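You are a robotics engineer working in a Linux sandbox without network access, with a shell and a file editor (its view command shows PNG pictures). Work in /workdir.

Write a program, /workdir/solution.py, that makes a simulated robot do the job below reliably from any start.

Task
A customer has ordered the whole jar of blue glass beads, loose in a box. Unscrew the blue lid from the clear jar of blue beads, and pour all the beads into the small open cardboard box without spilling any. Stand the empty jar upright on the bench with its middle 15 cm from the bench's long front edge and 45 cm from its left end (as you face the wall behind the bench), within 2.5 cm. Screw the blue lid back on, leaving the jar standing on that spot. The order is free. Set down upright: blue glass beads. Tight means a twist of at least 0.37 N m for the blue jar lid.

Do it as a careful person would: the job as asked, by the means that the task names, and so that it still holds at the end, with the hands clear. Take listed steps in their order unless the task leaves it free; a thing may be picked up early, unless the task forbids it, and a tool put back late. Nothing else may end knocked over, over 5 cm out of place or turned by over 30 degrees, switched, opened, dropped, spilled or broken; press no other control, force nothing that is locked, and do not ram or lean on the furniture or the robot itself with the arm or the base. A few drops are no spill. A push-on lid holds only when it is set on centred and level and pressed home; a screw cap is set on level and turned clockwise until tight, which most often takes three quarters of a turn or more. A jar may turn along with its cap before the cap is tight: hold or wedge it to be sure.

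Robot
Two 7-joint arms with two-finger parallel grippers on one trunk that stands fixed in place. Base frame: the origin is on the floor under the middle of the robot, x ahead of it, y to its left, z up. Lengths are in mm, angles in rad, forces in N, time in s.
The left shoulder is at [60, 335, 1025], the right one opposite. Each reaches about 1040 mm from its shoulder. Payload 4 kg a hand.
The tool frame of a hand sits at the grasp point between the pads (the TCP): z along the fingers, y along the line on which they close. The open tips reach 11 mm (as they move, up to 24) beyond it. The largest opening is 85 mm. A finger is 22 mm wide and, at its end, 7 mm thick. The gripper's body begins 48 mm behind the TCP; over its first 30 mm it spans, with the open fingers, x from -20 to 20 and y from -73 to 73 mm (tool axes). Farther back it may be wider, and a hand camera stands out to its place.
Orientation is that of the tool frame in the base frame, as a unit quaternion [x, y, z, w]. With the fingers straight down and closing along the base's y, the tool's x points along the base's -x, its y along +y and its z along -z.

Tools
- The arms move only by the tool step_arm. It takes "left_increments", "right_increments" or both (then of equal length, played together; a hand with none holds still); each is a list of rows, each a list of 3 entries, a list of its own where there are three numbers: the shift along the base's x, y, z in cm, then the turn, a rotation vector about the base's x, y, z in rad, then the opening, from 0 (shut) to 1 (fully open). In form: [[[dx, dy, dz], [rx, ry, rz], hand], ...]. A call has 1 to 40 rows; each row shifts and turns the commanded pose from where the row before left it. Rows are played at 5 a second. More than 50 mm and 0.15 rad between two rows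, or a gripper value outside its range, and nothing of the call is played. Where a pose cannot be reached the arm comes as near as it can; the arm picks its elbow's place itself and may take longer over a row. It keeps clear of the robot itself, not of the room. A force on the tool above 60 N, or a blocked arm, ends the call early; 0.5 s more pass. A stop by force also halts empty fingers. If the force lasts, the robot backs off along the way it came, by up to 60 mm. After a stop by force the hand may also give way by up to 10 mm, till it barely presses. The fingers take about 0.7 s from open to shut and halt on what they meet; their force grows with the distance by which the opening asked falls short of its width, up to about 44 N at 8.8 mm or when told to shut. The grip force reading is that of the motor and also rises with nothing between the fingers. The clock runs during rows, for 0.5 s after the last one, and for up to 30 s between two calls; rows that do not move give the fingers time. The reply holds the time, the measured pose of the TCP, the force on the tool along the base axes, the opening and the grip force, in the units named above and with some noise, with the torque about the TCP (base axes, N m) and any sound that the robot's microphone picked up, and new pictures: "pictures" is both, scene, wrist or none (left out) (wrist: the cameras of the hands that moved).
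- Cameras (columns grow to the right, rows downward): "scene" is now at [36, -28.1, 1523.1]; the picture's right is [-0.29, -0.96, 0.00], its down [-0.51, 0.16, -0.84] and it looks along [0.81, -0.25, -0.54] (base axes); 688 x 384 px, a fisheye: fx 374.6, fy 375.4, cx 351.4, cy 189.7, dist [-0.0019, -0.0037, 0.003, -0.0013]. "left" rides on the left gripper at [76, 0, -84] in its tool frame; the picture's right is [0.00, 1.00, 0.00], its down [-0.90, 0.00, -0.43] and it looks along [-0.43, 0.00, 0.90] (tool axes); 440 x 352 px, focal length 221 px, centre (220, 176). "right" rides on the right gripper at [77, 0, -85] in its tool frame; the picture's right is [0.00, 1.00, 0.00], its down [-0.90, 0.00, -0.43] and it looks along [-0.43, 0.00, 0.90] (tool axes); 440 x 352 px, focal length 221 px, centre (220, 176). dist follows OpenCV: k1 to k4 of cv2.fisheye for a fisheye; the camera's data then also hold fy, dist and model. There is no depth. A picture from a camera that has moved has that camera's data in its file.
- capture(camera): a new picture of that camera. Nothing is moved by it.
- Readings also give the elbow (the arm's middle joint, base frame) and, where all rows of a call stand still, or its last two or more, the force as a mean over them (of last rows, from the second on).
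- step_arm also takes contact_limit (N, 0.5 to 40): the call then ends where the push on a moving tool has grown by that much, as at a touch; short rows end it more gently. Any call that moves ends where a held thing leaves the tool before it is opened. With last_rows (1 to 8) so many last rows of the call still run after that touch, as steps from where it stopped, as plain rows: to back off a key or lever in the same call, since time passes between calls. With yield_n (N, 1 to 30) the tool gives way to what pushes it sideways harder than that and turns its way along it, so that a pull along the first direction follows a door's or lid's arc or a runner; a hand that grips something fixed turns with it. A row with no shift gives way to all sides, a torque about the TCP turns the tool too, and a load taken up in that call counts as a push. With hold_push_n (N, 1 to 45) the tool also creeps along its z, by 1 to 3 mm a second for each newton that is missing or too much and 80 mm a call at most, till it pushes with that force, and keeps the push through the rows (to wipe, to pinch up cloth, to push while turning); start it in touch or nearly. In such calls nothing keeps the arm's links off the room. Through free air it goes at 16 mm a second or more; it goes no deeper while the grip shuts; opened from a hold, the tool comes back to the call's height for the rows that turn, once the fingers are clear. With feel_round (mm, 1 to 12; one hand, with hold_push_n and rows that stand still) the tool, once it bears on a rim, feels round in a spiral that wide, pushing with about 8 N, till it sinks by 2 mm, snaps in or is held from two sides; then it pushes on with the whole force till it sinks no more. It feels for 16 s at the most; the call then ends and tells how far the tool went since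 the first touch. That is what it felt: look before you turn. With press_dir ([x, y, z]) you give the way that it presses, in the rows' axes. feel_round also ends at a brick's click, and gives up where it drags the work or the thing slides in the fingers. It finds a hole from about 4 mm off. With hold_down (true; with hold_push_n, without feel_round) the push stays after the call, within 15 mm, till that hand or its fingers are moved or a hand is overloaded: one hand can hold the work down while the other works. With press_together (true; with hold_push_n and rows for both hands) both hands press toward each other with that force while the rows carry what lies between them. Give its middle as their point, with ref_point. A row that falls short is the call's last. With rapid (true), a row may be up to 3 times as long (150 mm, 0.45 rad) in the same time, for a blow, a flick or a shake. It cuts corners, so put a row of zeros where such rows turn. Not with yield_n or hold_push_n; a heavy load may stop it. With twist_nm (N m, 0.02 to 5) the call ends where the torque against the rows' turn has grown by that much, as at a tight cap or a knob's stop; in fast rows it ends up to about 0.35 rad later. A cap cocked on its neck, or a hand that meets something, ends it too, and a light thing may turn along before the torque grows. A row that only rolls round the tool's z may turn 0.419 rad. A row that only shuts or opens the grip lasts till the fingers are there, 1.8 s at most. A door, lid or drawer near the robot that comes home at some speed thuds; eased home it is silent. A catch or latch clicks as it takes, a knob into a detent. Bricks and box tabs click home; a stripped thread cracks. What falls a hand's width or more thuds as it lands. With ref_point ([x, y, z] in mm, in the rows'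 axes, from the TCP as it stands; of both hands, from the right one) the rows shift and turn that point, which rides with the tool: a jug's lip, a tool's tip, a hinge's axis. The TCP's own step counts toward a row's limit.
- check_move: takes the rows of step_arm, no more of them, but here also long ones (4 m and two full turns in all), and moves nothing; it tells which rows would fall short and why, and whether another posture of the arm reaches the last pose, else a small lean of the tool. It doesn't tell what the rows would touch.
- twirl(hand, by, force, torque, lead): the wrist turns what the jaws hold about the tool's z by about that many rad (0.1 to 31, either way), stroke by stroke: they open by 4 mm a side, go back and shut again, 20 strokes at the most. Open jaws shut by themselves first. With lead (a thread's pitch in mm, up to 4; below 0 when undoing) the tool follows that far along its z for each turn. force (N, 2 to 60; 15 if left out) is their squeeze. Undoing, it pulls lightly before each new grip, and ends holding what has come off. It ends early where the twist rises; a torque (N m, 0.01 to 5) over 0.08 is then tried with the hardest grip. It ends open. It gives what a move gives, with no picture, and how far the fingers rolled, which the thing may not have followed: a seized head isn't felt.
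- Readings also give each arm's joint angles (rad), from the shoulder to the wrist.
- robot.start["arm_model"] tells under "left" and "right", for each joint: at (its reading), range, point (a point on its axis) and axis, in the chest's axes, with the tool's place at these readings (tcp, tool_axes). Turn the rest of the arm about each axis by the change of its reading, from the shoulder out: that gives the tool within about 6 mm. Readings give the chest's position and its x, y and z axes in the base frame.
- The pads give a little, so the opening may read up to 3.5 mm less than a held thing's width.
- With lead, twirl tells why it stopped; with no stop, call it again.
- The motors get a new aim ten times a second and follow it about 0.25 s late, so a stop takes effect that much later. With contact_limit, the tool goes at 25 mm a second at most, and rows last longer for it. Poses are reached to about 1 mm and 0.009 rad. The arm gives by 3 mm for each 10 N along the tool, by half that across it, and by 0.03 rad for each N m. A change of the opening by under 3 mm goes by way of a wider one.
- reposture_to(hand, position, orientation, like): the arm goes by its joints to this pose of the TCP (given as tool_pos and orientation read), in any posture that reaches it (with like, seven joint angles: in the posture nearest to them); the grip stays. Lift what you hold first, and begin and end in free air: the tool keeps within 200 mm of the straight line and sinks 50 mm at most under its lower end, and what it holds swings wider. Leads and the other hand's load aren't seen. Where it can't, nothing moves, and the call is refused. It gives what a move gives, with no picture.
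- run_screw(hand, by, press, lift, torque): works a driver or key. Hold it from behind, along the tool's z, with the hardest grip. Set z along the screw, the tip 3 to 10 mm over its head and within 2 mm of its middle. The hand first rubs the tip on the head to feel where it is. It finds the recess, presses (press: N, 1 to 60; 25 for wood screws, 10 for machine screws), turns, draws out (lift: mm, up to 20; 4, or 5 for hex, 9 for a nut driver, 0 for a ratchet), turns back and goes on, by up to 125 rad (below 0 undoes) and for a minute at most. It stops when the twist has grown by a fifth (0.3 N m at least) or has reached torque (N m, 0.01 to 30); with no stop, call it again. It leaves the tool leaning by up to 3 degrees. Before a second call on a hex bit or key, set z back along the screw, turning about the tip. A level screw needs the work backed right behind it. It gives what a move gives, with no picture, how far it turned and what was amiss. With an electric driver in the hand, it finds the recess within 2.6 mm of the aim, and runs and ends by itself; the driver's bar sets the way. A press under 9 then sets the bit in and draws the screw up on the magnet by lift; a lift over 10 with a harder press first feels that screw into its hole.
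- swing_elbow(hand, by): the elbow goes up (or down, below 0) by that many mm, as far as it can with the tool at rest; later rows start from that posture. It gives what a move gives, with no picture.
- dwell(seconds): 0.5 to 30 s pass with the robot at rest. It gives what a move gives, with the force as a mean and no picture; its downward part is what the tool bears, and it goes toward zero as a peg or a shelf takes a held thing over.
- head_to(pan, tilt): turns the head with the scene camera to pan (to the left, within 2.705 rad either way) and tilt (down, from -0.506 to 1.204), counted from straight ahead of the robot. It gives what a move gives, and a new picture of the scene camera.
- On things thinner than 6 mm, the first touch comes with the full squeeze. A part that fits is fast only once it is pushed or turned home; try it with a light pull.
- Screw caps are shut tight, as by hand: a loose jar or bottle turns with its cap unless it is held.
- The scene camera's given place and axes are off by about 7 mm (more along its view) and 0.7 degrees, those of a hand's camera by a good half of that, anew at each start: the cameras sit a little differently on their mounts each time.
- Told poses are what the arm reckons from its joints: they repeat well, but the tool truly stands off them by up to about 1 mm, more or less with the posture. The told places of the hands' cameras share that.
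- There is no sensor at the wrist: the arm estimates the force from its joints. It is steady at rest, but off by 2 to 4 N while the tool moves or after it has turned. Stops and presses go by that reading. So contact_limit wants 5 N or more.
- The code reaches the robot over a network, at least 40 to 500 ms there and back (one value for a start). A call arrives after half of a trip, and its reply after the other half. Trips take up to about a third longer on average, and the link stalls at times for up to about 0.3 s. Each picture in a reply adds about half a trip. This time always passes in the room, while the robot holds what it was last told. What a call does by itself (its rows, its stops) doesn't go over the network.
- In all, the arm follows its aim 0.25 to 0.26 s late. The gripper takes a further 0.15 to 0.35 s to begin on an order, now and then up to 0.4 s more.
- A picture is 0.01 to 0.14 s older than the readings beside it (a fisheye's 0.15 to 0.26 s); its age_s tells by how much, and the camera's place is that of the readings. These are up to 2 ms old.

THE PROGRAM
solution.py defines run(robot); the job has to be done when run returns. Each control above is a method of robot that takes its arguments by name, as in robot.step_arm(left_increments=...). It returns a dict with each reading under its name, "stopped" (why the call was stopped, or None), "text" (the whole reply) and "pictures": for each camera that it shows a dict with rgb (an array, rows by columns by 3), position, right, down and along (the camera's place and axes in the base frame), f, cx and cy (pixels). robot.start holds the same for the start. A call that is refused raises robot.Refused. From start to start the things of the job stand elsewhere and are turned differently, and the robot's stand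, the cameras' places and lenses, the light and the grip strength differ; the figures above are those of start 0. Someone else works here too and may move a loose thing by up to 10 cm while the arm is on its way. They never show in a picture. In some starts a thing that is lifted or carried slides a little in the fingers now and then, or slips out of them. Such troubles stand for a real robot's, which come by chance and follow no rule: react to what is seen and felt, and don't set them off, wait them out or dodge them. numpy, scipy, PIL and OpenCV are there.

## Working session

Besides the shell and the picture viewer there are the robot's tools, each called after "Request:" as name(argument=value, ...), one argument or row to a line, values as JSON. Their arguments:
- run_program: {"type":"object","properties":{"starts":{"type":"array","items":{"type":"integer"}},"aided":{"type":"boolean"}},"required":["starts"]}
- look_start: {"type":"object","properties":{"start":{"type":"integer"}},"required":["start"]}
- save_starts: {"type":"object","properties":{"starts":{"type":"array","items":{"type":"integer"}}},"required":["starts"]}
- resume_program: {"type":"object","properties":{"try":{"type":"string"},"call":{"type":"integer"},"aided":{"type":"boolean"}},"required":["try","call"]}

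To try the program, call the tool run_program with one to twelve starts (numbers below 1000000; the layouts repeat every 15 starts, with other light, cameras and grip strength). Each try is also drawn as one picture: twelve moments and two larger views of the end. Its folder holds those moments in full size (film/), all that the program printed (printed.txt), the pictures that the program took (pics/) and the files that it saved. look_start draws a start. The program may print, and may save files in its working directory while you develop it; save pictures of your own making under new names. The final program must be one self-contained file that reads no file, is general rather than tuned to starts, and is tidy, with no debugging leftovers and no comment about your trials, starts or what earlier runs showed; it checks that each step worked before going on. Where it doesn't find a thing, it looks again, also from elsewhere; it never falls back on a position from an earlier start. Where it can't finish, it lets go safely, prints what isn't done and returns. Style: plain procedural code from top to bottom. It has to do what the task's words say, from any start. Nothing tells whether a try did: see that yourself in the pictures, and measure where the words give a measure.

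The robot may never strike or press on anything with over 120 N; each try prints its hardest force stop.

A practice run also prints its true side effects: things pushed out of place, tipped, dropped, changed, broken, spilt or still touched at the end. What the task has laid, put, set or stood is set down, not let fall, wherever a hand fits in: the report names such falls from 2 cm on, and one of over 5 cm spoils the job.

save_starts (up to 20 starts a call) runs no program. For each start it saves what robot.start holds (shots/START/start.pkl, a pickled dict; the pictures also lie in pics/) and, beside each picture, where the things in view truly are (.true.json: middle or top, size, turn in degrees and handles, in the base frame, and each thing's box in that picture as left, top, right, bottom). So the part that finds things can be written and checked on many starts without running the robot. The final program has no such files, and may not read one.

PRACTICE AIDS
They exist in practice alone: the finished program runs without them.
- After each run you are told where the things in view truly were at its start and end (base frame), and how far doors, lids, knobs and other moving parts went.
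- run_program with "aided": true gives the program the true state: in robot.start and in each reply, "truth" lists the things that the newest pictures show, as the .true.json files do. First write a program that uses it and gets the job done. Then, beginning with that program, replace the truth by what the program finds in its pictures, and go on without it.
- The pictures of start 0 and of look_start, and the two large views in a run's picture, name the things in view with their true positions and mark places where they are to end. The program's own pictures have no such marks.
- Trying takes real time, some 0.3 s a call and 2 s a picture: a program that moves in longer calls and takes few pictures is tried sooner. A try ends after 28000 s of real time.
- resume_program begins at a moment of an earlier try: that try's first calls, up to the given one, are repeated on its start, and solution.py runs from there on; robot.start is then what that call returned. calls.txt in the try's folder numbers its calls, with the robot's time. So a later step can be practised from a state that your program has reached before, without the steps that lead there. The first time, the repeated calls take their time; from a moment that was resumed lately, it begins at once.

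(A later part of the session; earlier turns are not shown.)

View /workdir/w/a.png

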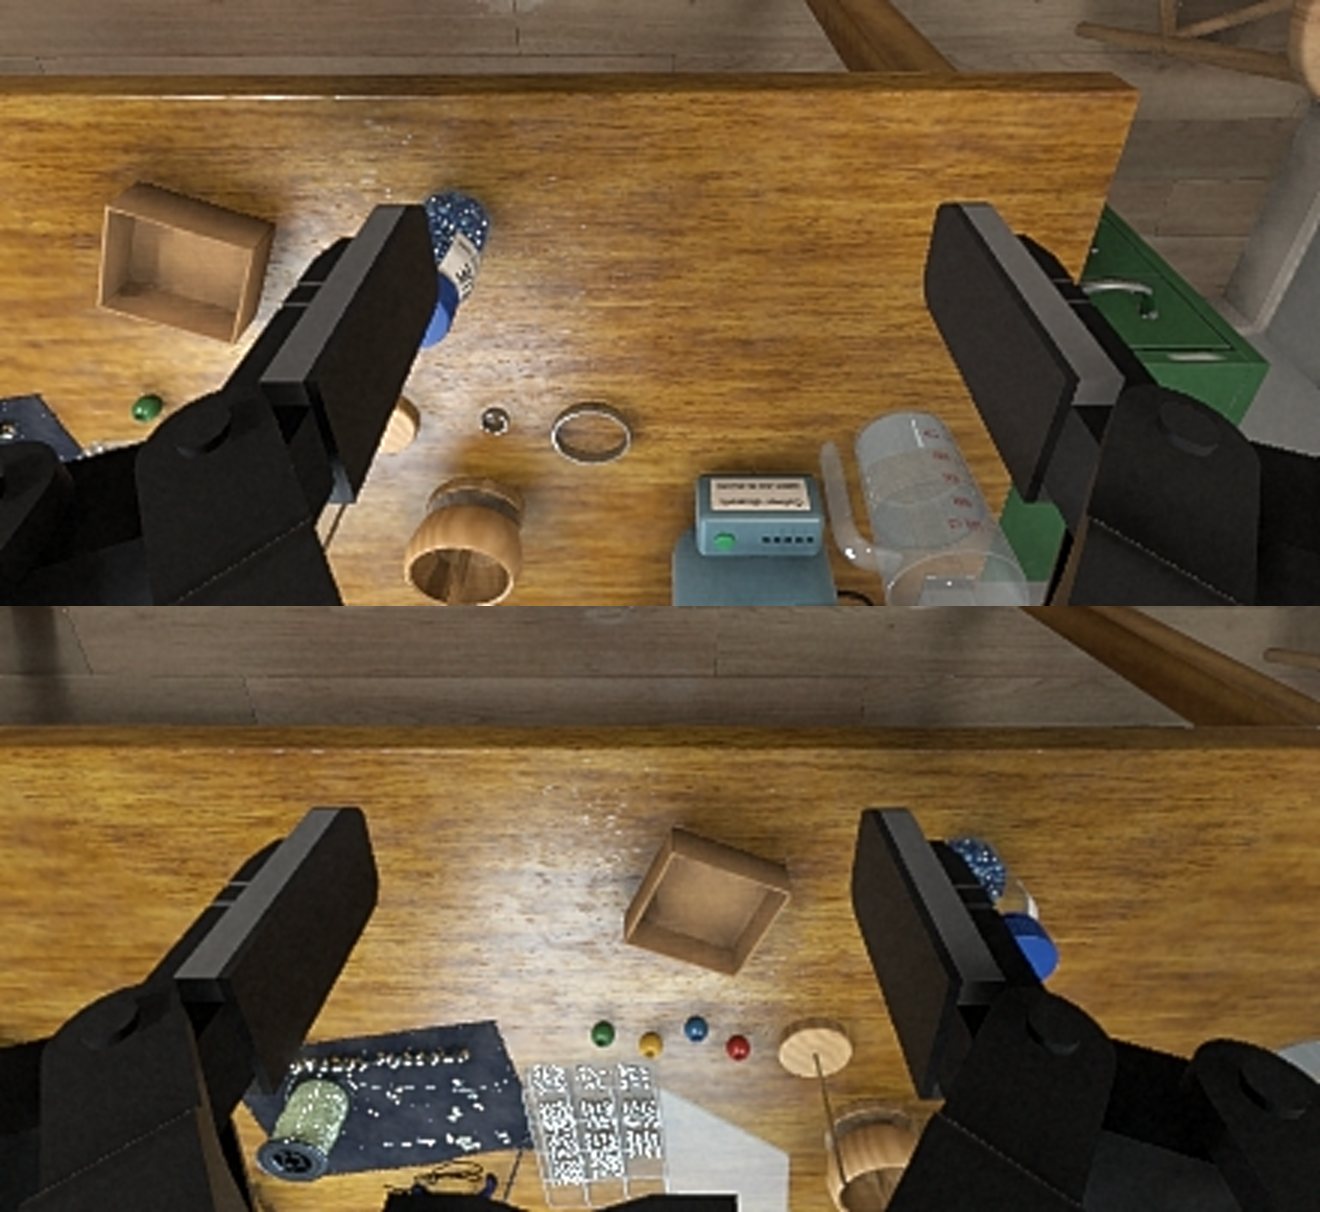

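```bash
cd /workdir; cat > w/lib0.py <<'E'
import numpy as np, cv2, pickle, os
from scipy.spatial.transform import Rotation as Rot
np.set_printoptions(precision=2, suppress=True, linewidth=200)
G={}
def keep(r, show=True):
    G['S']=r
    if show:
        print('  t',r['t'],'stop',r['stopped'])
        for l in r['text'].split('\n'):
            if not l.startswith(('t:','chest','head')) and 'elbow' not in l: print('     ',l)
    return r
def pose(h):
    S=G['S']
    return np.array(S[h+'_tool_pos'],float), Rot.from_quat(S[h+'_orientation']).as_matrix()
def side(yaw,pitch):
    z=np.array([np.cos(yaw)*np.cos(pitch),np.sin(yaw)*np.cos(pitch),-np.sin(pitch)])
    y=np.array([np.sin(yaw),-np.cos(yaw),0]); x=np.cross(y,z)
    return np.c_[x,y,z]
GR={'left':1.0,'right':1.0}
def move(h,P=None,R=None,g=None,v=30,w=0.12,hold=1,show=True,**kw):
    p,r=pose(h)
    P=p if P is None else np.array(P,float); R=r if R is None else R
    if g is not None: GR[h]=g
    d=P-p; rv=Rot.from_matrix(R@r.T).as_rotvec()
    n=max(1,int(np.ceil(max(np.linalg.norm(d)/v,np.linalg.norm(rv)/w))))
    rows=[[list(d/n/10),list(rv/n),GR[h]]]*n+[[[0,0,0],[0,0,0],GR[h]]]*hold
    print('move',h,P,'rows',len(rows),kw)
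    for i in range(0,len(rows),40):
        r=keep(G['robot'].step_arm(**{h+'_increments':rows[i:i+40]},**kw),show)
        if r['stopped']: break
    return r
def grip(h,g,**kw):
    GR[h]=g
    print('grip',h,g)
    return keep(G['robot'].step_arm(**{h+'_increments':[[[0,0,0],[0,0,0],g]]*3},**kw))
def repost(h,P,R,like=None):
    print('repost',h,P)
    kw={} if like is None else dict(like=list(like))
    return keep(G['robot'].reposture_to(hand=h,position=[float(x) for x in P],orientation=[float(x) for x in Rot.from_matrix(R).as_quat()],**kw))
def cap(c):
    r=G['robot'].capture(camera=c)
    if 'truth' in r: print('truth',r['truth'])
    return r
def truth(r,name):
    t=r['truth']
    if isinstance(t,dict):
        t=t.get('things') or [x for v in t.values() for x in (v['things'] if isinstance(v,dict) else v)]
    for x in t:
        if x['name']==name: return x
E
cat > w/e1.py <<'E'
def run(robot):
    G['robot']=robot; keep(robot.start)
    print(os.getcwd(), os.path.exists('/workdir/w/lib0.py'))
    print(robot.start['truth'])
    J=np.array(truth(robot.start,'blue bead jar')['centre']); B=np.array(truth(robot.start,'gift box')['centre'])
    st=np.array(truth(robot.start,'bench front strip')['top']); front=st[0]-130
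    repost('left',[650,420,1050],side(0,1.35),[0,0.7,0,1.2,0,1.0,0])
    cap('left')
    repost('right',[650,-120,1030],side(0.2,1.2),[0.3,0.7,0,1.2,0,1.0,0])
    cap('right'); cap('scene')
    yaw=np.arctan2(J[1]+335,J[0]-60); R=side(yaw,0.35); P=np.array([J[0],J[1],805.])
    u=np.array([np.cos(yaw),np.sin(yaw),0])
    move('right',P-u*130+[0,0,90],R,pictures='wrist')
    move('right',P-R[:,2]*80,R,pictures='wrist')
    move('right',P,R,v=15,pictures='wrist')
    grip('right',0,pictures='wrist')
    move('right',P+[0,0,15],v=10,pictures='wrist')
    keep(robot.dwell(seconds=1))
    W=np.array([front+55,270,805.]); yaw=np.arctan2(W[1]+335,W[0]-60); R=side(yaw,0.35)
    move('right',W+[0,0,15],R,v=20,pictures='both')
    move('right',W+[0,0,-3],R,v=4,contact_limit=5,pictures='wrist')
    D=side(0,np.pi/2)
    move('left',[W[0],W[1],930],D,pictures='both')
    move('left',[W[0],W[1],885],D,pictures='wrist')
    move('left',[W[0],W[1],858],D,v=10,pictures='wrist')
    cap('right')
    keep(robot.twirl(hand='left',by=-8,force=30,lead=-3))
    cap('right'); cap('left'); cap('scene')
E
cat w/lib0.py w/e1.py > solution.py
```

```text
(no output)
```

Request:
run_program(
  starts=[0],
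  aided=true,
)

```text
start 0: the program ran to its end; ended at 81 s after 21 calls; force stops 0; side effects: jar blue is still touched; picture: runs/003_start0/film.png
truly, at the start (base frame, mm): blue bead jar middle [899.0, 114.0, 806.0], turned 11.0 degrees; gift box middle [802.0, -73.0, 775.0], turned 0.0 degrees; bench front strip top [830.0, -350.0, 760.0], turned -90.0 degrees
truly, at the end (base frame, mm): blue bead jar middle [768.0, 257.0, 808.0], turned 26.0 degrees; gift box middle [802.0, -73.0, 775.0], turned 0.0 degrees; bench front strip top [830.0, -350.0, 760.0], turned -90.0 degrees; blue jar lid middle [770.0, 255.0, 851.0], turned 138.0 degrees; grimy narrow bangle middle [1015.0, 230.0, 765.0], turned -90.0 degrees; grimy silver ring middle [1000.0, 150.0, 764.0], turned -90.0 degrees; bead stacking peg middle [1000.0, 55.0, 817.0], turned -90.0 degrees; cleaner start button middle [1085.0, 340.0, 809.0], slid to -0.0 (shut 0.0, open 2.0); measuring jug middle [1025.0, 480.0, 818.0], turned -110.0 degrees; spinner bowl middle [1120.0, 120.0, 802.0], turned to -0.0 degrees (shut 0.0, open 360.0); bead spinner middle [1120.0, 120.0, 768.0], turned -90.0 degrees; ultrasonic cleaner middle [1162.0, 370.0, 821.0], turned -90.0 degrees; cleaner lid middle [1179.0, 370.0, 886.0], turned to -0.0 degrees (shut 0.0, open 105.0); findings box lid middle [1109.0, -25.0, 817.0], turned to 150.0 degrees (shut 0.0, open 150.0)
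truly, parts that move: findings box lid turns from 0 (shut) to 150 (open) degrees: 150 at the start, 150 to 150 on the way, 150 at the end; spinner bowl turns from 0 (shut) to 360 (open) degrees: -0 at the start, -0 to -0 on the way, -0 at the end; cleaner start button slides from 0 (shut) to 2 (open) mm: -0 at the start, -0 to -0 on the way, -0 at the end; cleaner lid turns from 0 (shut) to 105 (open) degrees: -0 at the start, -0 to -0 on the way, -0 at the end
e': 'findings box lid', 'centre': [1109.0, -25.0, 817.0], 'handles': [[1106.0, 27.0, 849.0]], 'moves': 'turns', 'axis': [-1.0, -0.06, 0.0], 'pivot': [1112.0, -77.0, 788.0], 'now': 150.0, 'shut_open': [0.0, 150.0]}]
truth [{'name': 'blue bead jar', 'centre': [768.0, 257.0, 808.0], 'size': [56.0, 56.0, 93.0], 'yaw': 26.0, 'tilt': 3, 'foot_top_z': [759.0, 856.0]}, {'name': 'gift box', 'centre': [802.0, -73.0, 775.0], 'size': [95.0, 95.0, 30.0], 'yaw': 0.0, 'tilt': 0, 'foot_top_z': [760.0, 790.0]}, {'name': 'bench front strip', 'top': [830.0, -350.0, 760.0], 'size': [1100.0, 250.0], 'yaw': -90.0}, {'name': 'blue jar lid', 'centre': [770.0, 255.0, 851.0], 'size': [47.0, 47.0, 15.0], 'yaw': 138.0, 'tilt': 3, 'foot_top_z': [842.0, 860.0]}, {'name': 'grimy narrow bangle', 'centre': [1015.0, 230.0, 765.0], 'size': [67.0, 67.0, 10.0], 'yaw': -90.0, 'tilt': 0, 'foot_top_z': [760.0, 770.0]}, {'name': 'grimy silver ring', 'centre': [1000.0, 150.0, 764.0], 'size': [24.0, 24.0, 8.0], 'yaw': -90.0, 'tilt': 0, 'foot_top_z': [760.0, 768.0]}, {'name': 'bead stacking peg', 'centre': [1000.0, 55.0, 817.0], 'size': [64.0, 64.0, 114.0], 'yaw': -90.0, 'tilt': 0, 'foot_top_z': [760.0, 874.0]}, {'name': 'cleaner start button', 'centre': [1085.0, 340.0, 809.0], 'handles': [[1085.0, 340.0, 812.0]], 'moves': 'slides', 'axis': [0.0, 0.0, -1.0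], 'now': -0.0, 'shut_open': [0.0, 2.0]}, {'name': 'measuring jug', 'centre': [1025.0, 480.0, 818.0], 'size': [141.0, 96.0, 116.0], 'yaw': -110.0, 'tilt': 0, 'foot_top_z': [760.0, 876.0], 'handles': [[1003.0, 419.0, 824.0]]}, {'name': 'spinner bowl', 'centre': [1120.0, 120.0, 802.0], 'handles': [[1120.0, 120.0, 873.0]], 'moves': 'turns', 'axis': [0.0, 0.0, 1.0], 'pivot': [1120.0, 120.0, 760.0], 'now': -0.0, 'shut_open': [0.0, 360.0]}, {'name': 'bead spinner', 'centre': [1120.0, 120.0, 768.0], 'size': [88.0, 88.0, 16.0], 'yaw': -90.0, 'tilt': 0, 'foot_top_z': [760.0, 776.0]}, {'name': 'ultrasonic cleaner', 'centre': [1162.0, 370.0, 821.0], 'size': [144.0, 200.0, 122.0], 'yaw': -90.0, 'tilt': 0, 'foot_top_z': [760.0, 882.0]}, {'name': 'cleaner lid', 'centre': [1179.0, 370.0, 886.0], 'handles': [[1094.0, 370.0, 884.0]], 'moves': 'turns', 'axis': [0.0, 1.0, 0.0], 'pivot': [1258.0, 370.0, 885.0], 'now': -0.0, 'shut_open': [0.0, 105.0]}, {'name': 'findings box lid', 'centre': [1109.0, -25.0, 817.0], 'handles': [[1106.0, 27.0, 849.0]], 'moves': 'turns', 'axis': [-1.0, -0.06, 0.0], 'pivot': [1112.0, -77.0, 788.0], 'now': 150.0, 'shut_open': [0.0, 150.0]}]
```

```bash
cd /workdir/runs/003_start0; ls . pics film; cat calls.txt | cut -c1-200; grep -v '^truth' printed.txt | cut -c1-260 | tail -n 75; sed -n 14,17p printed.txt | cut -c1-200
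```

```text
.:
calls.txt
film
film.png
pics
printed.txt
solution.py

film:
00_0s.png
01_8s.png
02_17s.png
03_17s.png
04_17s.png
05_23s.png
06_30s.png
07_35s.png
08_81s.png
09_81s.png
10_81s.png
11_81s.png

pics:
000_left.json
000_left.png
000_right.json
000_right.png
000_scene.json
000_scene.png
003_left.json
003_left.png
006_right.json
006_right.png
007_scene.json
007_scene.png
008_right.json
008_right.png
009_right.json
009_right.png
010_right.json
010_right.png
012_right.json
012_right.png
013_right.json
013_right.png
015_right.json
015_right.png
015_scene.json
015_scene.png
016_right.json
016_right.png
017_left.json
017_left.png
017_scene.json
017_scene.png
018_left.json
018_left.png
019_left.json
019_left.png
020_right.json
020_right.png
023_right.json
023_right.png
024_left.json
024_left.png
025_scene.json
025_scene.png
1 8.3 s reposture_to
2 8.3 s capture
3 16.8 s reposture_to
4 16.8 s capture
5 16.9 s capture
6 19.5 s step_arm
7 20.9 s step_arm
8 22.9 s step_arm
9 24.7 s step_arm
10 25.9 s step_arm
11 27.5 s dwell
12 30.5 s step_arm
13 32.3 s step_arm
14 34.8 s step_arm
15 36.1 s step_arm
16 37.5 s step_arm
17 37.5 s capture
18 80.9 s twirl
19 81.0 s capture
20 81.1 s capture
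21 81.2 s capture
      right_ft_force: [-0.2, -0.2, 1.9]
      right_moment: [0.02, -0.09, -0.01]
      right_grip_width: 54.0
      right_grip_force: 43.6
      right_joint angles: [0.764, 1.309, 0.126, 1.054, 0.051, -0.443, -0.168]
      right joints allow a turn about the tool's z of: [6.109, -6.109]
move left [755. 270. 930.] rows 9 {'pictures': 'both'}
  t 34.8 stop None
      left_tool_pos: [755.5, 269.7, 929.2]
      left_orientation: [1.0, 0.001, 0.002, 0.0]
      left_ft_force: [2.0, 1.3, 0.3]
      left_moment: [-0.01, 0.16, -0.12]
      left_grip_width: 85.1
      left_grip_force: 0.1
      left_joint angles: [0.084, 1.164, -0.003, 0.257, 0.005, 1.719, -0.087]
      right_tool_pos: [755.9, 270.6, 805.5]
      right_orientation: [0.768, 0.285, 0.537, -0.2]
      right_ft_force: [0.7, 0.9, 3.7]
      right_moment: [-0.2, 0.11, -0.17]
      right_grip_width: 54.0
      right_grip_force: 43.4
      right_joint angles: [0.764, 1.307, 0.126, 1.052, 0.051, -0.438, -0.168]
      left joints allow a turn about the tool's z of: [3.142, -2.967]
move left [755. 270. 885.] rows 3 {'pictures': 'wrist'}
  t 36.1 stop None
      left_tool_pos: [754.5, 269.7, 886.2]
      left_orientation: [1.0, 0.001, -0.001, -0.002]
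      left_ft_force: [2.9, -0.1, 0.2]
      left_moment: [0.27, 0.38, 0.04]
      left_grip_width: 85.1
      left_grip_force: 0.0
      left_joint angles: [0.086, 1.148, -0.005, 0.428, 0.007, 1.567, -0.089]
      right_tool_pos: [755.9, 270.6, 805.5]
      right_orientation: [0.768, 0.285, 0.538, -0.199]
      right_ft_force: [0.1, 0.9, 1.7]
      right_moment: [-0.1, -0.03, -0.21]
      right_grip_width: 54.0
      right_grip_force: 43.3
      right_joint angles: [0.764, 1.307, 0.126, 1.052, 0.051, -0.438, -0.168]
      left joints allow a turn about the tool's z of: [3.142, -2.967]
move left [755. 270. 858.] rows 4 {'pictures': 'wrist'}
  t 37.5 stop None
      left_tool_pos: [755.7, 270.5, 858.0]
      left_orientation: [1.0, -0.004, -0.003, 0.003]
      left_ft_force: [4.2, 2.0, -1.5]
      left_moment: [-0.14, 0.7, -0.06]
      left_grip_width: 85.1
      left_grip_force: 0.0
      left_joint angles: [0.079, 1.164, -0.012, 0.482, 0.003, 1.499, -0.077]
      right_tool_pos: [756.0, 270.7, 805.5]
      right_orientation: [0.768, 0.285, 0.538, -0.199]
      right_ft_force: [0.8, 0.4, 1.7]
      right_moment: [-0.03, -0.02, -0.13]
      right_grip_width: 54.0
      right_grip_force: 42.7
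      right_joint angles: [0.764, 1.309, 0.126, 1.051, 0.051, -0.438, -0.168]
      left joints allow a turn about the tool's z of: [3.316, -3.142]
  t 80.9 stop the force on the tool changed by as much as was asked; the commanded pose is now the measured one
      left_tool_pos: [753.4, 278.3, 880.4]
      left_orientation: [0.353, 0.936, 0.003, 0.014]
      left_ft_force: [0.3, 1.4, 0.6]
      left_moment: [-0.07, 0.34, -0.18]
      left_grip_width: 85.1
      left_grip_force: 0.5
      left_joint angles: [0.152, 1.094, 0.325, 0.581, -0.295, 1.464, -2.396]
      right_tool_pos: [768.2, 256.8, 806.5]
      right_orientation: [0.77, 0.277, 0.527, -0.23]
      right_ft_force: [-0.3, 1.5, 0.0]
      right_moment: [0.12, -0.03, -0.28]
      right_grip_width: 54.0
      right_grip_force: 42.9
      right_joint angles: [0.665, 1.309, 0.01, 1.044, 0.216, -0.443, -0.241]
      stopped: the force on the tool changed by as much as was asked; the commanded pose is now the measured one
      fingers rolled: -1.85
      strokes: 3
      right_grip_force: 0.1
      right_joint angles: [0.209, 0.36, -0.478, 1.25, 0.162, 1.573, 2.48]
/workdir/runs/003_start0 True
[{'name': 'blue bead jar', 'centre': [899.0, 114.0, 806.0], 'size': [56.0, 56.0, 93.0], 'yaw': 11.0, 'tilt': 0, 'foot_top_z': [760.0, 853.0]}, {'name': 'gift box', 'centre': [802.0, -73.0, 775.0], 'si
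```

View /workdir/runs/003_start0/film.png

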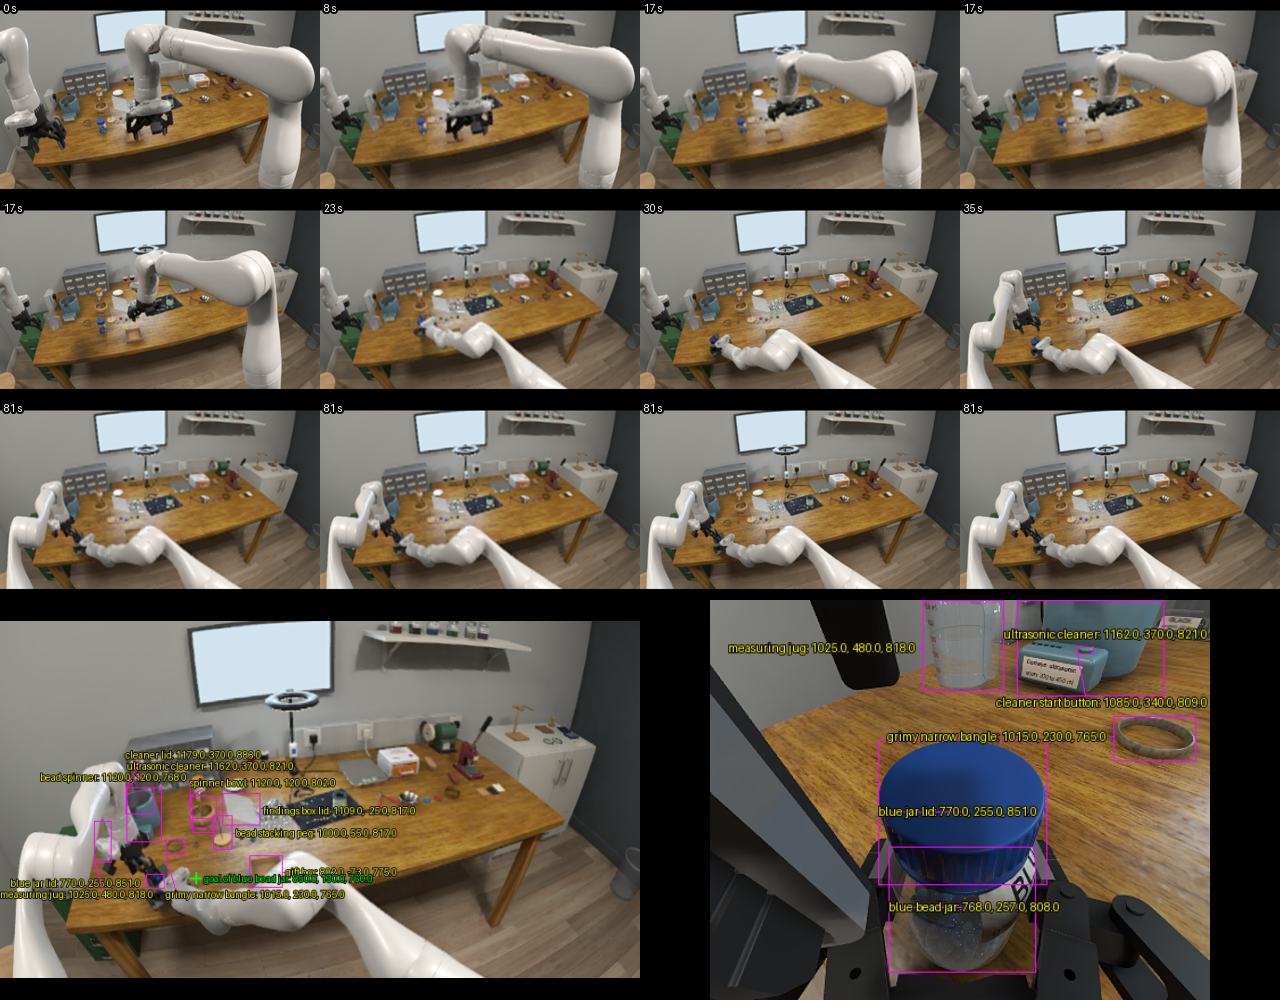

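```bash
cd /workdir; cat > w/mont.py <<'E'
import sys,cv2,numpy as np,glob,os
# usage: mont.py run cols scale names...
run,cols,sc=sys.argv[1],int(sys.argv[2]),float(sys.argv[3])
d=glob.glob(f'/workdir/runs/{run}*')[0]
fs=[]
for n in sys.argv[4:]: fs+=sorted(glob.glob(f'{d}/pics/{n}*.png')) or sorted(glob.glob(f'{d}/{n}*.png'))
ims=[]
for f in fs:
    im=cv2.imread(f); W,H=int(440*sc),int(352*sc)
    s=min(W/im.shape[1],H/im.shape[0]); im=cv2.resize(im,None,fx=s,fy=s,interpolation=cv2.INTER_CUBIC if s>1 else cv2.INTER_AREA)
    c=np.zeros((H,W,3),np.uint8); c[:im.shape[0],:im.shape[1]]=im[:H,:W]
    cv2.putText(c,os.path.basename(f)[:-4],(3,14),0,0.5,(0,255,255),1); ims.append(c)
while len(ims)%cols: ims.append(ims[0]*0)
cv2.imwrite('/workdir/w/a.png',np.vstack([np.hstack(ims[i:i+cols]) for i in range(0,len(ims),cols)]))
E
python3 w/mont.py 003 3 1 003_l 006_r 008_r 009_r 010_r 013_r 017_l 018_l 019_l 020_r 023_r 024_l
```

```text
(no output)
```

View /workdir/w/a.png

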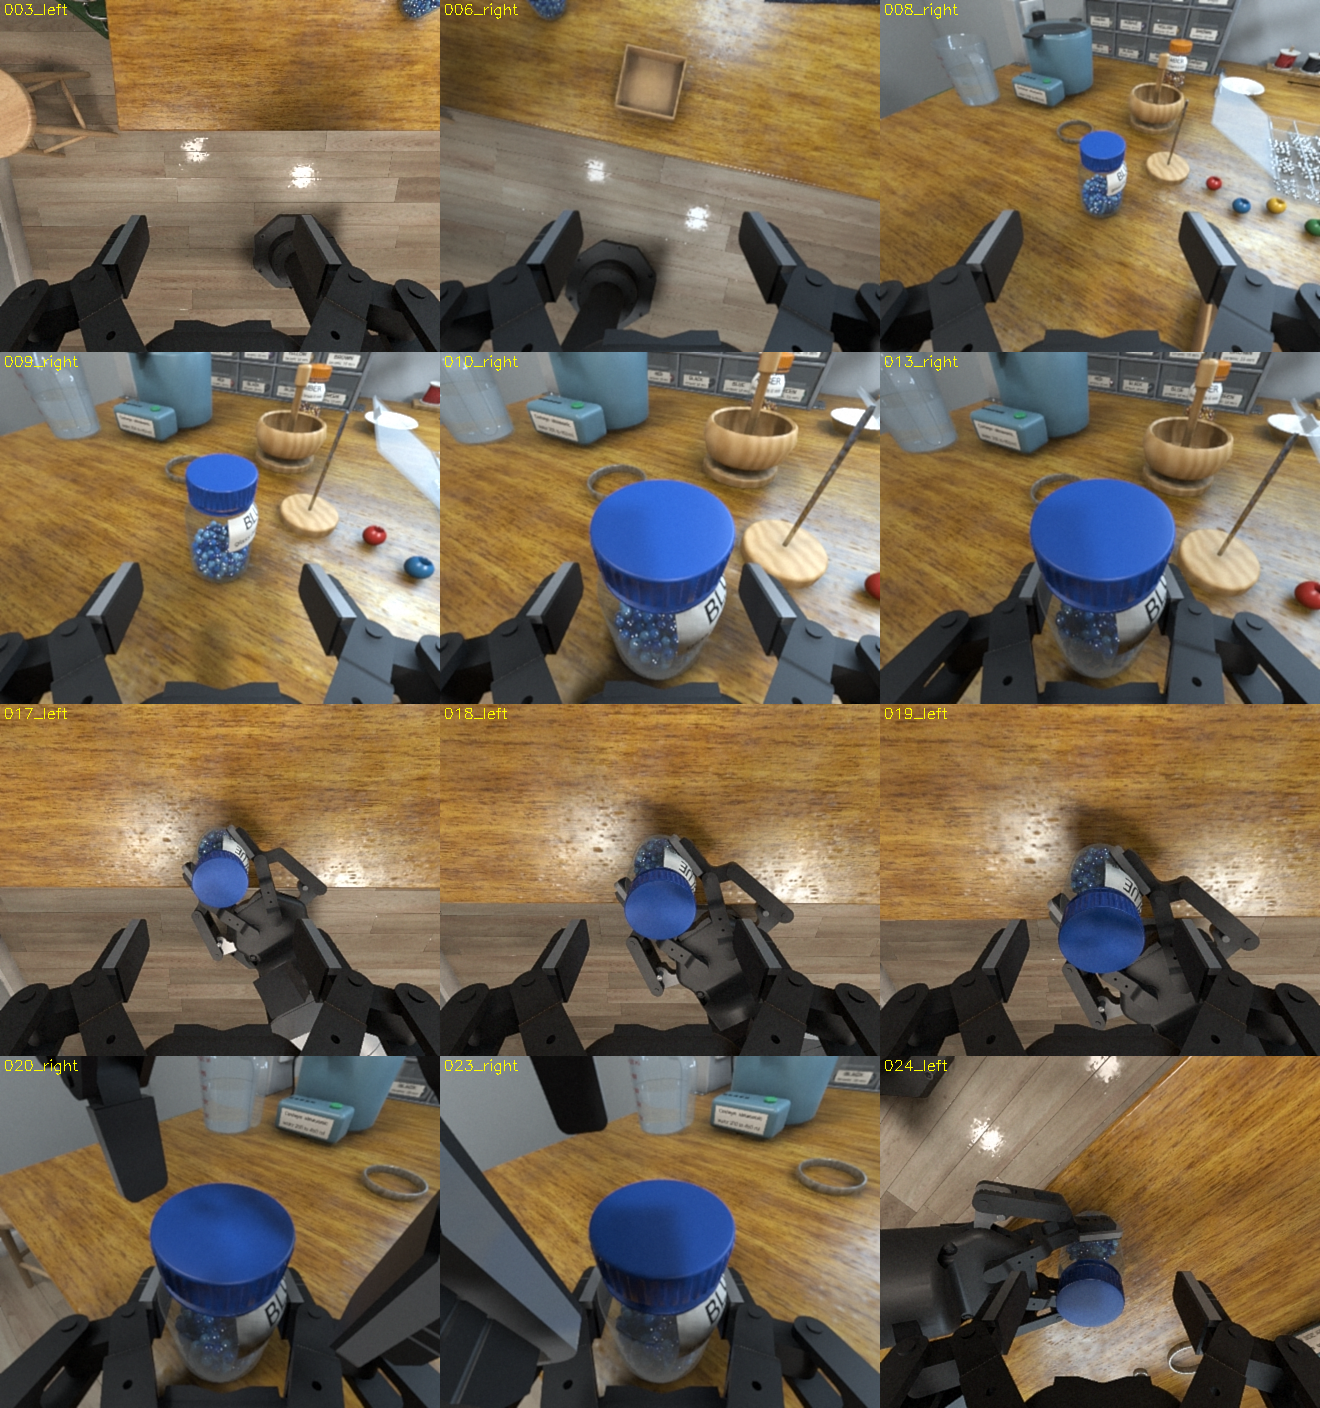

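```bash
cd /workdir; python3 - <<'E'
s=open('w/lib0.py').read()
s=s.replace('''        print('  t',r['t'],'stop',r['stopped'])
        for l in r['text'].split('\\n'):
            if not l.startswith(('t:','chest','head')) and 'elbow' not in l: print('     ',l)
''','''        print('  t',r['t'],'stop',r['stopped'])
        for h in ('left','right'):
            if show is True or show==h: print('    ',h[0],r[h+'_tool_pos'],r[h+'_orientation'],'F',r[h+'_ft_force'],'M',r[h+'_moment'],'w',r[h+'_grip_width'],r[h+'_grip_force'],np.array(r[h+'_joint angles']))
        for l in r['text'].split('\\n'):
            if not l.startswith(('t:','chest','head','left_','right_','stopped','pictures')) and 'joints allow' not in l: print('     ',l[:300])
        if 'truth' in r:
            for n in ('blue bead jar','blue jar lid'):
                x=truth(r,n)
                if x: print('      true',n,x['centre'],x['yaw'],x['tilt'],x['foot_top_z'])
''')
s=s.replace("keep(G['robot'].step_arm(**{h+'_increments':rows[i:i+40]},**kw),show)","keep(G['robot'].step_arm(**{h+'_increments':rows[i:i+40]},**kw),h)")
s=s.replace("if 'truth' in r: print('truth',r['truth'])","""if 'truth' in r:
        for n in ('blue bead jar','blue jar lid'):
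            x=truth(r,n)
            if x: print('      true',n,x['centre'],x['yaw'],x['tilt'],x['foot_top_z'])""")
open('w/lib0.py','w').write(s)
E
cat > w/e2.py <<'E'
def run(robot):
    G['robot']=robot; keep(robot.start)
    W=np.array([755,270,805.]); yaw=np.arctan2(W[1]+335,W[0]-60); R=side(yaw,0.0)
    grip('right',1,pictures='wrist')
    move('right',W,R,pictures='wrist')
    grip('right',0,pictures='wrist')
    D=side(0,np.pi/2)
    move('left',[W[0],W[1],920],D,g=0.8)
    move('left',[W[0],W[1],856],D,v=10,pictures='wrist')
    cap('right')
    keep(robot.twirl(hand='left',by=-12,force=30,lead=-3))
    cap('right'); cap('left'); cap('scene')
E
cat w/lib0.py w/e2.py > solution.py
```

```text
(no output)
```

Request:
resume_program(
  try="runs/003_start0",
  call=13,
  aided=true,
)

```text
start 0: the program ran to its end; ended at 79 s after 10 calls; force stops 0; side effects: jar blue is still touched; jar blue/cap is still touched; picture: runs/004_start0/film.png
truly, at the start (base frame, mm): blue bead jar middle [899.0, 114.0, 806.0], turned 11.0 degrees; gift box middle [802.0, -73.0, 775.0], turned 0.0 degrees; bench front strip top [830.0, -350.0, 760.0], turned -90.0 degrees
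truly, at the end (base frame, mm): blue bead jar middle [756.0, 271.0, 807.0], turned 26.0 degrees; gift box middle [802.0, -73.0, 775.0], turned 0.0 degrees; bench front strip top [830.0, -350.0, 760.0], turned -90.0 degrees; blue jar lid middle [756.0, 271.0, 858.0], turned 7.0 degrees; grimy narrow bangle middle [1015.0, 230.0, 765.0], turned -90.0 degrees; bead stacking peg middle [1000.0, 55.0, 817.0], turned -90.0 degrees; measuring jug middle [1025.0, 480.0, 818.0], turned -110.0 degrees; wooden bead middle [996.0, -12.0, 769.0], turned -90.0 degrees; spinner bowl middle [1120.0, 120.0, 802.0], turned to -0.0 degrees (shut 0.0, open 360.0); bead spinner middle [1120.0, 120.0, 768.0], turned -90.0 degrees; ultrasonic cleaner middle [1162.0, 370.0, 821.0], turned -90.0 degrees; cleaner lid middle [1179.0, 370.0, 886.0], turned to -0.0 degrees (shut 0.0, open 105.0)
truly, parts that move: findings box lid turns from 0 (shut) to 150 (open) degrees: 150 at the start, 150 to 150 on the way, 150 at the end; spinner bowl turns from 0 (shut) to 360 (open) degrees: -0 at the start, -0 to -0 on the way, -0 at the end; cleaner lid turns from 0 (shut) to 105 (open) degrees: -0 at the start, -0 to -0 on the way, -0 at the end; cleaner start button slides from 0 (shut) to 2 (open) mm: -0 at the start, -0 to -0 on the way, -0 at the end
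, -0.5, 5.1] M [-0.39, 0.28, -0.42] w 85.1 0.0 [ 0.78  1.47  0.15  1.02 -0.05 -0.9  -0.12]
      true blue bead jar [756.0, 271.0, 806.0] 23.0 0 [760.0, 853.0]
      true blue jar lid [756.0, 271.0, 849.0] 23.0 0 [841.0, 856.0]
grip right 0
  t 37.8 stop None
     l [649.6, 420.0, 1050.0] [0.994, -0.001, 0.11, 0.0] F [4.5, 0.9, 0.1] M [-0.02, 0.72, -0.1] w 85.1 0.0 [-0.2   0.55 -0.04  1.13 -0.01  1.25  0.17]
     r [754.7, 270.1, 810.2] [0.666, 0.254, 0.657, -0.246] F [-2.6, -2.9, 7.7] M [-0.69, 0.6, -0.01] w 54.0 43.3 [ 0.77  1.48  0.15  1.02 -0.04 -0.9  -0.12]
      true blue bead jar [755.0, 272.0, 807.0] 24.0 0 [760.0, 853.0]
      true blue jar lid [755.0, 272.0, 849.0] 24.0 0 [841.0, 857.0]
move left [755. 270. 920.] rows 9 {}
  t 40.4 stop None
     l [755.8, 269.5, 920.4] [1.0, 0.0, 0.0, 0.0] F [3.7, 2.9, -1.7] M [-0.3, 0.51, -0.04] w 68.4 0.0 [ 0.08  1.16 -0.01  0.29  0.01  1.69 -0.09]
      true blue bead jar [755.0, 272.0, 807.0] 24.0 0 [760.0, 853.0]
      true blue jar lid [755.0, 272.0, 849.0] 24.0 0 [841.0, 857.0]
move left [755. 270. 856.] rows 8 {'pictures': 'wrist'}
  t 42.5 stop None
     l [754.5, 270.6, 855.9] [1.0, 0.001, 0.0, 0.0] F [4.5, 3.4, -0.6] M [-0.31, 0.5, 0.02] w 68.4 0.0 [ 0.08  1.15 -0.01  0.52  0.01  1.47 -0.09]
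      true blue bead jar [755.0, 272.0, 807.0] 24.0 0 [760.0, 853.0]
      true blue jar lid [755.0, 272.0, 849.0] 24.0 0 [841.0, 857.0]
      true blue bead jar [755.0, 272.0, 807.0] 24.0 0 [760.0, 853.0]
      true blue jar lid [755.0, 272.0, 849.0] 24.0 0 [841.0, 857.0]
  t 78.5 stop it has come off its thread and is still held
     l [755.9, 271.4, 866.6] [0.164, 0.986, 0.0, 0.001] F [1.3, -0.5, -0.9] M [0.12, 0.16, -0.03] w 46.4 43.1 [ 0.16  1.15  0.38  0.5  -0.35  1.52 -2.8 ]
     r [755.6, 270.2, 810.7] [0.665, 0.251, 0.659, -0.248] F [0.7, 0.2, -0.6] M [0.06, 0.12, -0.01] w 53.6 42.3 [ 0.77  1.48  0.15  1.02 -0.04 -0.91 -0.12]
      fingers rolled: -5.952
      strokes: 4
      true blue bead jar [756.0, 271.0, 807.0] 26.0 0 [760.0, 854.0]
      true blue jar lid [756.0, 271.0, 858.0] 7.0 1 [850.0, 866.0]
      true blue bead jar [756.0, 271.0, 807.0] 26.0 0 [760.0, 854.0]
      true blue jar lid [756.0, 271.0, 858.0] 7.0 1 [850.0, 866.0]
      true blue bead jar [756.0, 271.0, 807.0] 26.0 0 [760.0, 854.0]
      true blue jar lid [756.0, 271.0, 858.0] 7.0 1 [850.0, 866.0]
      true blue bead jar [756.0, 271.0, 807.0] 26.0 0 [760.0, 854.0]
      true blue jar lid [756.0, 271.0, 858.0] 7.0 1 [850.0, 866.0]
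```

```bash
cd /workdir; head -20 runs/004_start0/printed.txt | cut -c1-220; cat runs/004_start0/calls.txt | tail -12; ls runs/004_start0/pics | grep png | tr '\n' ' '; python3 w/mont.py 004 3 1 '0*_right' '0*_left'
```

```text
  t 32.3 stop None
     l [649.8, 420.1, 1049.8] [0.994, -0.001, 0.11, 0.0] F [5.0, 2.3, 0.7] M [-0.2, 0.67, -0.14] w 85.1 0.2 [-0.2   0.55 -0.04  1.13 -0.01  1.25  0.17]
     r [755.9, 270.4, 805.8] [0.767, 0.285, 0.539, -0.2] F [-0.2, -0.2, 1.9] M [0.02, -0.09, -0.01] w 54.0 43.7 [ 0.76  1.31  0.13  1.05  0.05 -0.44 -0.17]
      true blue bead jar [756.0, 270.0, 807.0] 23.0 0 [760.0, 853.0]
      true blue jar lid [755.0, 270.0, 849.0] 23.0 0 [841.0, 857.0]
grip right 1
  t 34.5 stop None
     l [649.9, 420.1, 1049.8] [0.994, -0.001, 0.11, 0.0] F [4.7, 2.1, -0.1] M [-0.14, 0.59, -0.12] w 85.1 0.1 [-0.2   0.55 -0.04  1.13 -0.01  1.25  0.17]
     r [755.9, 270.5, 805.8] [0.768, 0.285, 0.538, -0.199] F [0.9, 1.5, 0.2] M [-0.14, 0.07, -0.18] w 85.1 0.0 [ 0.76  1.31  0.13  1.05  0.05 -0.44 -0.17]
      true blue bead jar [756.0, 271.0, 806.0] 23.0 0 [760.0, 853.0]
      true blue jar lid [756.0, 271.0, 849.0] 23.0 0 [841.0, 856.0]
move right [755. 270. 805.] rows 4 {'pictures': 'wrist'}
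  t 36.0 stop None
     r [754.8, 269.6, 810.1] [0.667, 0.251, 0.657, -0.244] F [-3.7, -0.5, 5.1] M [-0.39, 0.28, -0.42] w 85.1 0.0 [ 0.78  1.47  0.15  1.02 -0.05 -0.9  -0.12]
      true blue bead jar [756.0, 271.0, 806.0] 23.0 0 [760.0, 853.0]
      true blue jar lid [756.0, 271.0, 849.0] 23.0 0 [841.0, 856.0]
grip right 0
  t 37.8 stop None
     l [649.6, 420.0, 1050.0] [0.994, -0.001, 0.11, 0.0] F [4.5, 0.9, 0.1] M [-0.02, 0.72, -0.1] w 85.1 0.0 [-0.2   0.55 -0.04  1.13 -0.01  1.25  0.17]
     r [754.7, 270.1, 810.2] [0.666, 0.254, 0.657, -0.246] F [-2.6, -2.9, 7.7] M [-0.69, 0.6, -0.01] w 54.0 43.3 [ 0.77  1.48  0.15  1.02 -0.04 -0.9  -0.12]
12 30.5 s step_arm
13 32.3 s step_arm
14 34.5 s step_arm
15 36.0 s step_arm
16 37.8 s step_arm
17 40.4 s step_arm
18 42.5 s step_arm
19 42.6 s capture
20 78.5 s twirl
21 78.6 s capture
22 78.7 s capture
23 78.8 s capture
018_right.png 019_right.png 020_right.png 022_right.png 024_left.png 026_right.png 029_right.png 030_left.png 031_scene.png 
```

View /workdir/w/a.png

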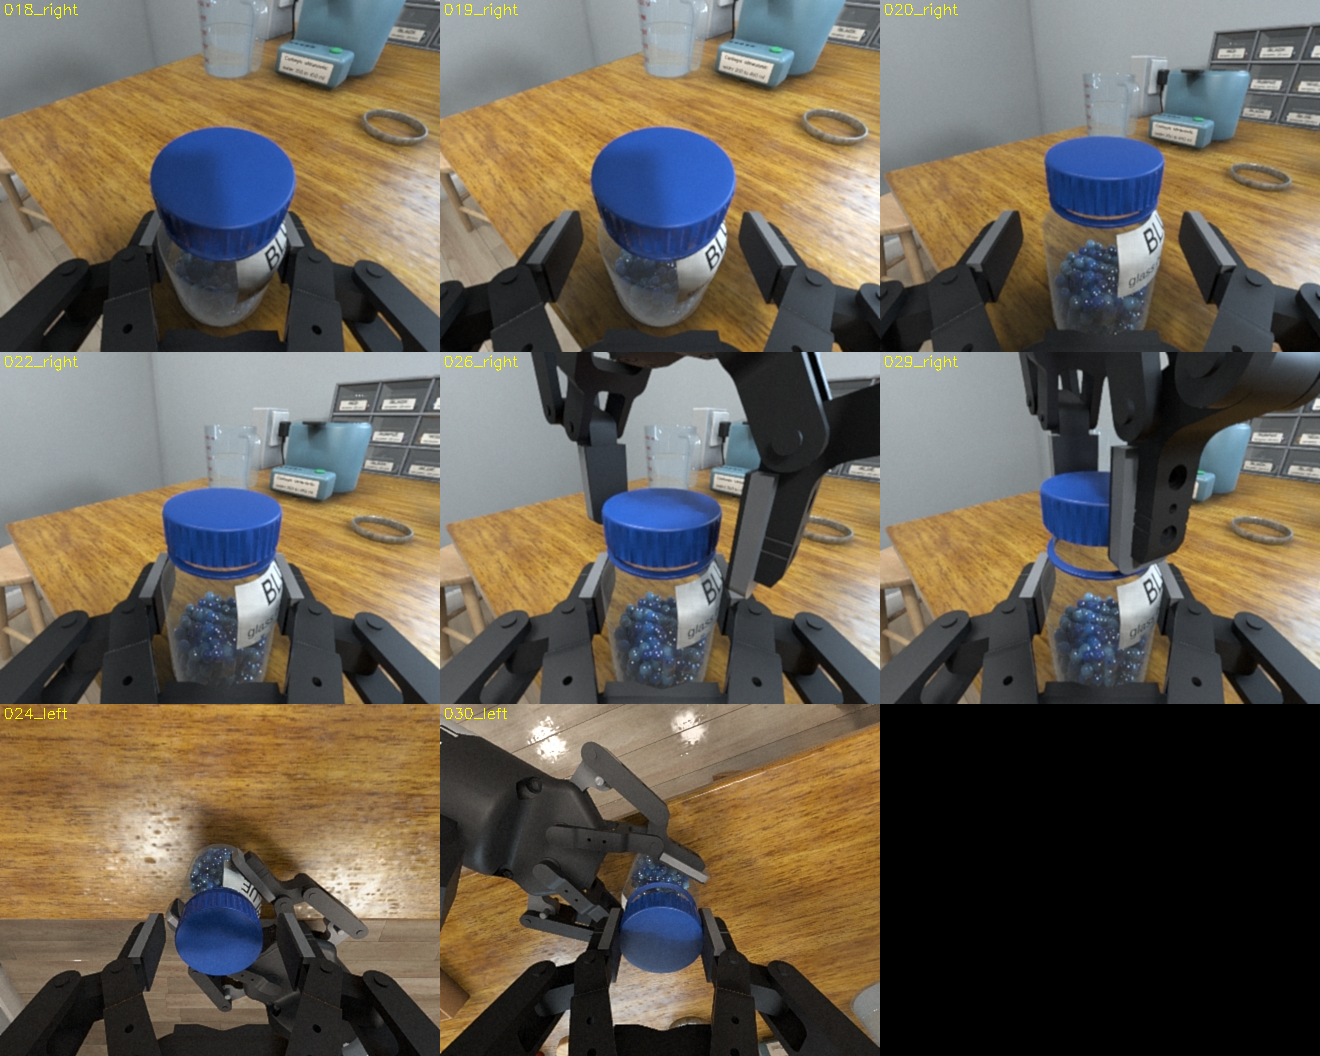

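```bash
cd /workdir; grep -E '^move|^grip|^repost|stop|right_tool_pos|right_ft|right_orient' runs/003_start0/printed.txt | grep -v '^truth' | cut -c1-150 | sed -n 1,62p | paste - - - - - | cut -c1-260; sed -n '/^move right \[755. 270. 820/,/^move left/p' runs/003_start0/printed.txt | grep -v -E 'left_' | cut -c1-200
```

```text
  t 0.0 stop None	      right_tool_pos: [446.6, -107.5, 1111.5]	      right_orientation: [0.0, 1.0, 0.0, -0.001]	      right_ft_force: [0.0, 0.0, 0.0]	repost left [650, 420, 1050]
  t 8.3 stop None	      right_tool_pos: [446.6, -107.5, 1111.5]	      right_orientation: [0.0, 1.0, 0.0, -0.001]	      right_ft_force: [1.9, 1.8, 0.7]	repost right [650, -120, 1030]
  t 16.8 stop None	      right_tool_pos: [650.1, -120.8, 1030.0]	      right_orientation: [0.978, 0.099, 0.183, -0.019]	      right_ft_force: [-2.0, -3.5, 0.6]	move right [784.38  52.66 895.  ] rows 10 {'pictures': 'wrist'}
  t 19.5 stop None	      right_tool_pos: [783.1, 54.1, 894.9]	      right_orientation: [0.795, 0.197, 0.556, -0.14]	      right_ft_force: [-1.4, -4.1, 1.6]	move right [832.74  78.54 832.43] rows 4 {'pictures': 'wrist'}
  t 20.9 stop None	      right_tool_pos: [833.3, 77.8, 832.6]	      right_orientation: [0.793, 0.202, 0.557, -0.14]	      right_ft_force: [0.0, -4.3, 1.9]	move right [899. 114. 805.] rows 7 {'pictures': 'wrist'}
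  t 22.9 stop None	      right_tool_pos: [899.9, 113.6, 805.8]	      right_orientation: [0.795, 0.199, 0.557, -0.138]	      right_ft_force: [-2.5, -5.1, 1.3]	grip right 0
  t 24.7 stop None	      right_tool_pos: [899.4, 114.1, 805.5]	      right_orientation: [0.797, 0.197, 0.554, -0.138]	      right_ft_force: [-2.2, -4.2, 2.4]	move right [899. 114. 820.] rows 3 {'pictures': 'wrist'}
  t 25.9 stop None	      right_tool_pos: [899.8, 114.2, 819.3]	      right_orientation: [0.797, 0.197, 0.554, -0.138]	      right_ft_force: [0.4, -5.0, 1.2]	  t 27.5 stop None
      right_tool_pos: [899.8, 114.2, 819.3]	      right_orientation: [0.796, 0.198, 0.554, -0.139]	      right_ft_force: [0.7, -4.8, 1.5]	move right [755. 270. 820.] rows 12 {'pictures': 'both'}	  t 30.5 stop None
      right_tool_pos: [753.5, 270.1, 819.8]	      right_orientation: [0.768, 0.288, 0.536, -0.2]	      right_ft_force: [-0.2, -3.9, 0.7]	move right [755. 270. 802.] rows 6 {'contact_limit': 5, 'pictures': 'wrist'}	  t 32.3 stop None
      right_tool_pos: [755.9, 270.5, 805.6]	      right_orientation: [0.767, 0.285, 0.539, -0.2]	      right_ft_force: [-0.2, -0.2, 1.9]	move left [755. 270. 930.] rows 9 {'pictures': 'both'}	  t 34.8 stop None
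      right_tool_pos: [755.9, 270.6, 805.5]	      right_orientation: [0.768, 0.285, 0.537, -0.2]	      right_ft_force: [0.7, 0.9, 3.7]	move left [755. 270. 885.] rows 3 {'pictures': 'wrist'}	  t 36.1 stop None
      right_tool_pos: [755.9, 270.6, 805.5]	      right_orientation: [0.768, 0.285, 0.538, -0.199]			
move right [755. 270. 820.] rows 12 {'pictures': 'both'}
  t 30.5 stop None
      right_tool_pos: [753.5, 270.1, 819.8]
      right_orientation: [0.768, 0.288, 0.536, -0.2]
      right_ft_force: [-0.2, -3.9, 0.7]
      right_moment: [-0.15, 0.18, 0.67]
      right_grip_width: 54.0
      right_grip_force: 43.8
      right_joint angles: [0.749, 1.274, 0.086, 1.073, 0.054, -0.424, -0.127]
      right joints allow a turn about the tool's z of: [6.109, -6.109]
move right [755. 270. 802.] rows 6 {'contact_limit': 5, 'pictures': 'wrist'}
  t 32.3 stop None
      right_tool_pos: [755.9, 270.5, 805.6]
      right_orientation: [0.767, 0.285, 0.539, -0.2]
      right_ft_force: [-0.2, -0.2, 1.9]
      right_moment: [0.02, -0.09, -0.01]
      right_grip_width: 54.0
      right_grip_force: 43.6
      right_joint angles: [0.764, 1.309, 0.126, 1.054, 0.051, -0.443, -0.168]
      right joints allow a turn about the tool's z of: [6.109, -6.109]
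move left [755. 270. 930.] rows 9 {'pictures': 'both'}
```

```bash
cd /workdir; cat > w/e3.py <<'E'
def st(h,d=(0,0,0),rv=(0,0,0),n=1,hold=2,**kw):
    print('step',h,d,rv,n,kw)
    rows=[[[x/10/n for x in d],[float(x)/n for x in rv],GR[h]]]*n+[[[0,0,0],[0,0,0],GR[h]]]*hold
    return keep(G['robot'].step_arm(**{h+'_increments':rows},**kw),h)
def run(robot):
    G['robot']=robot; keep(robot.start)
    yaw=0.716; u=np.array([np.cos(yaw),np.sin(yaw),0]); v=np.array([np.sin(yaw),-np.cos(yaw),0])
    st('right',(0,0,20))
    st('right',(0,0,0))
    st('right',(0,0,0),v*0.35,4)
    for i in range(7):
        st('right',(0,0,-3))
    print(robot.check_move(right_increments=[[[0,0,-1],[0,0,0],1]]*3)['text'])
    st('right',(0,0,10))
    cap('scene')
E
cat w/lib0.py w/e3.py > solution.py
```

```text
(no output)
```

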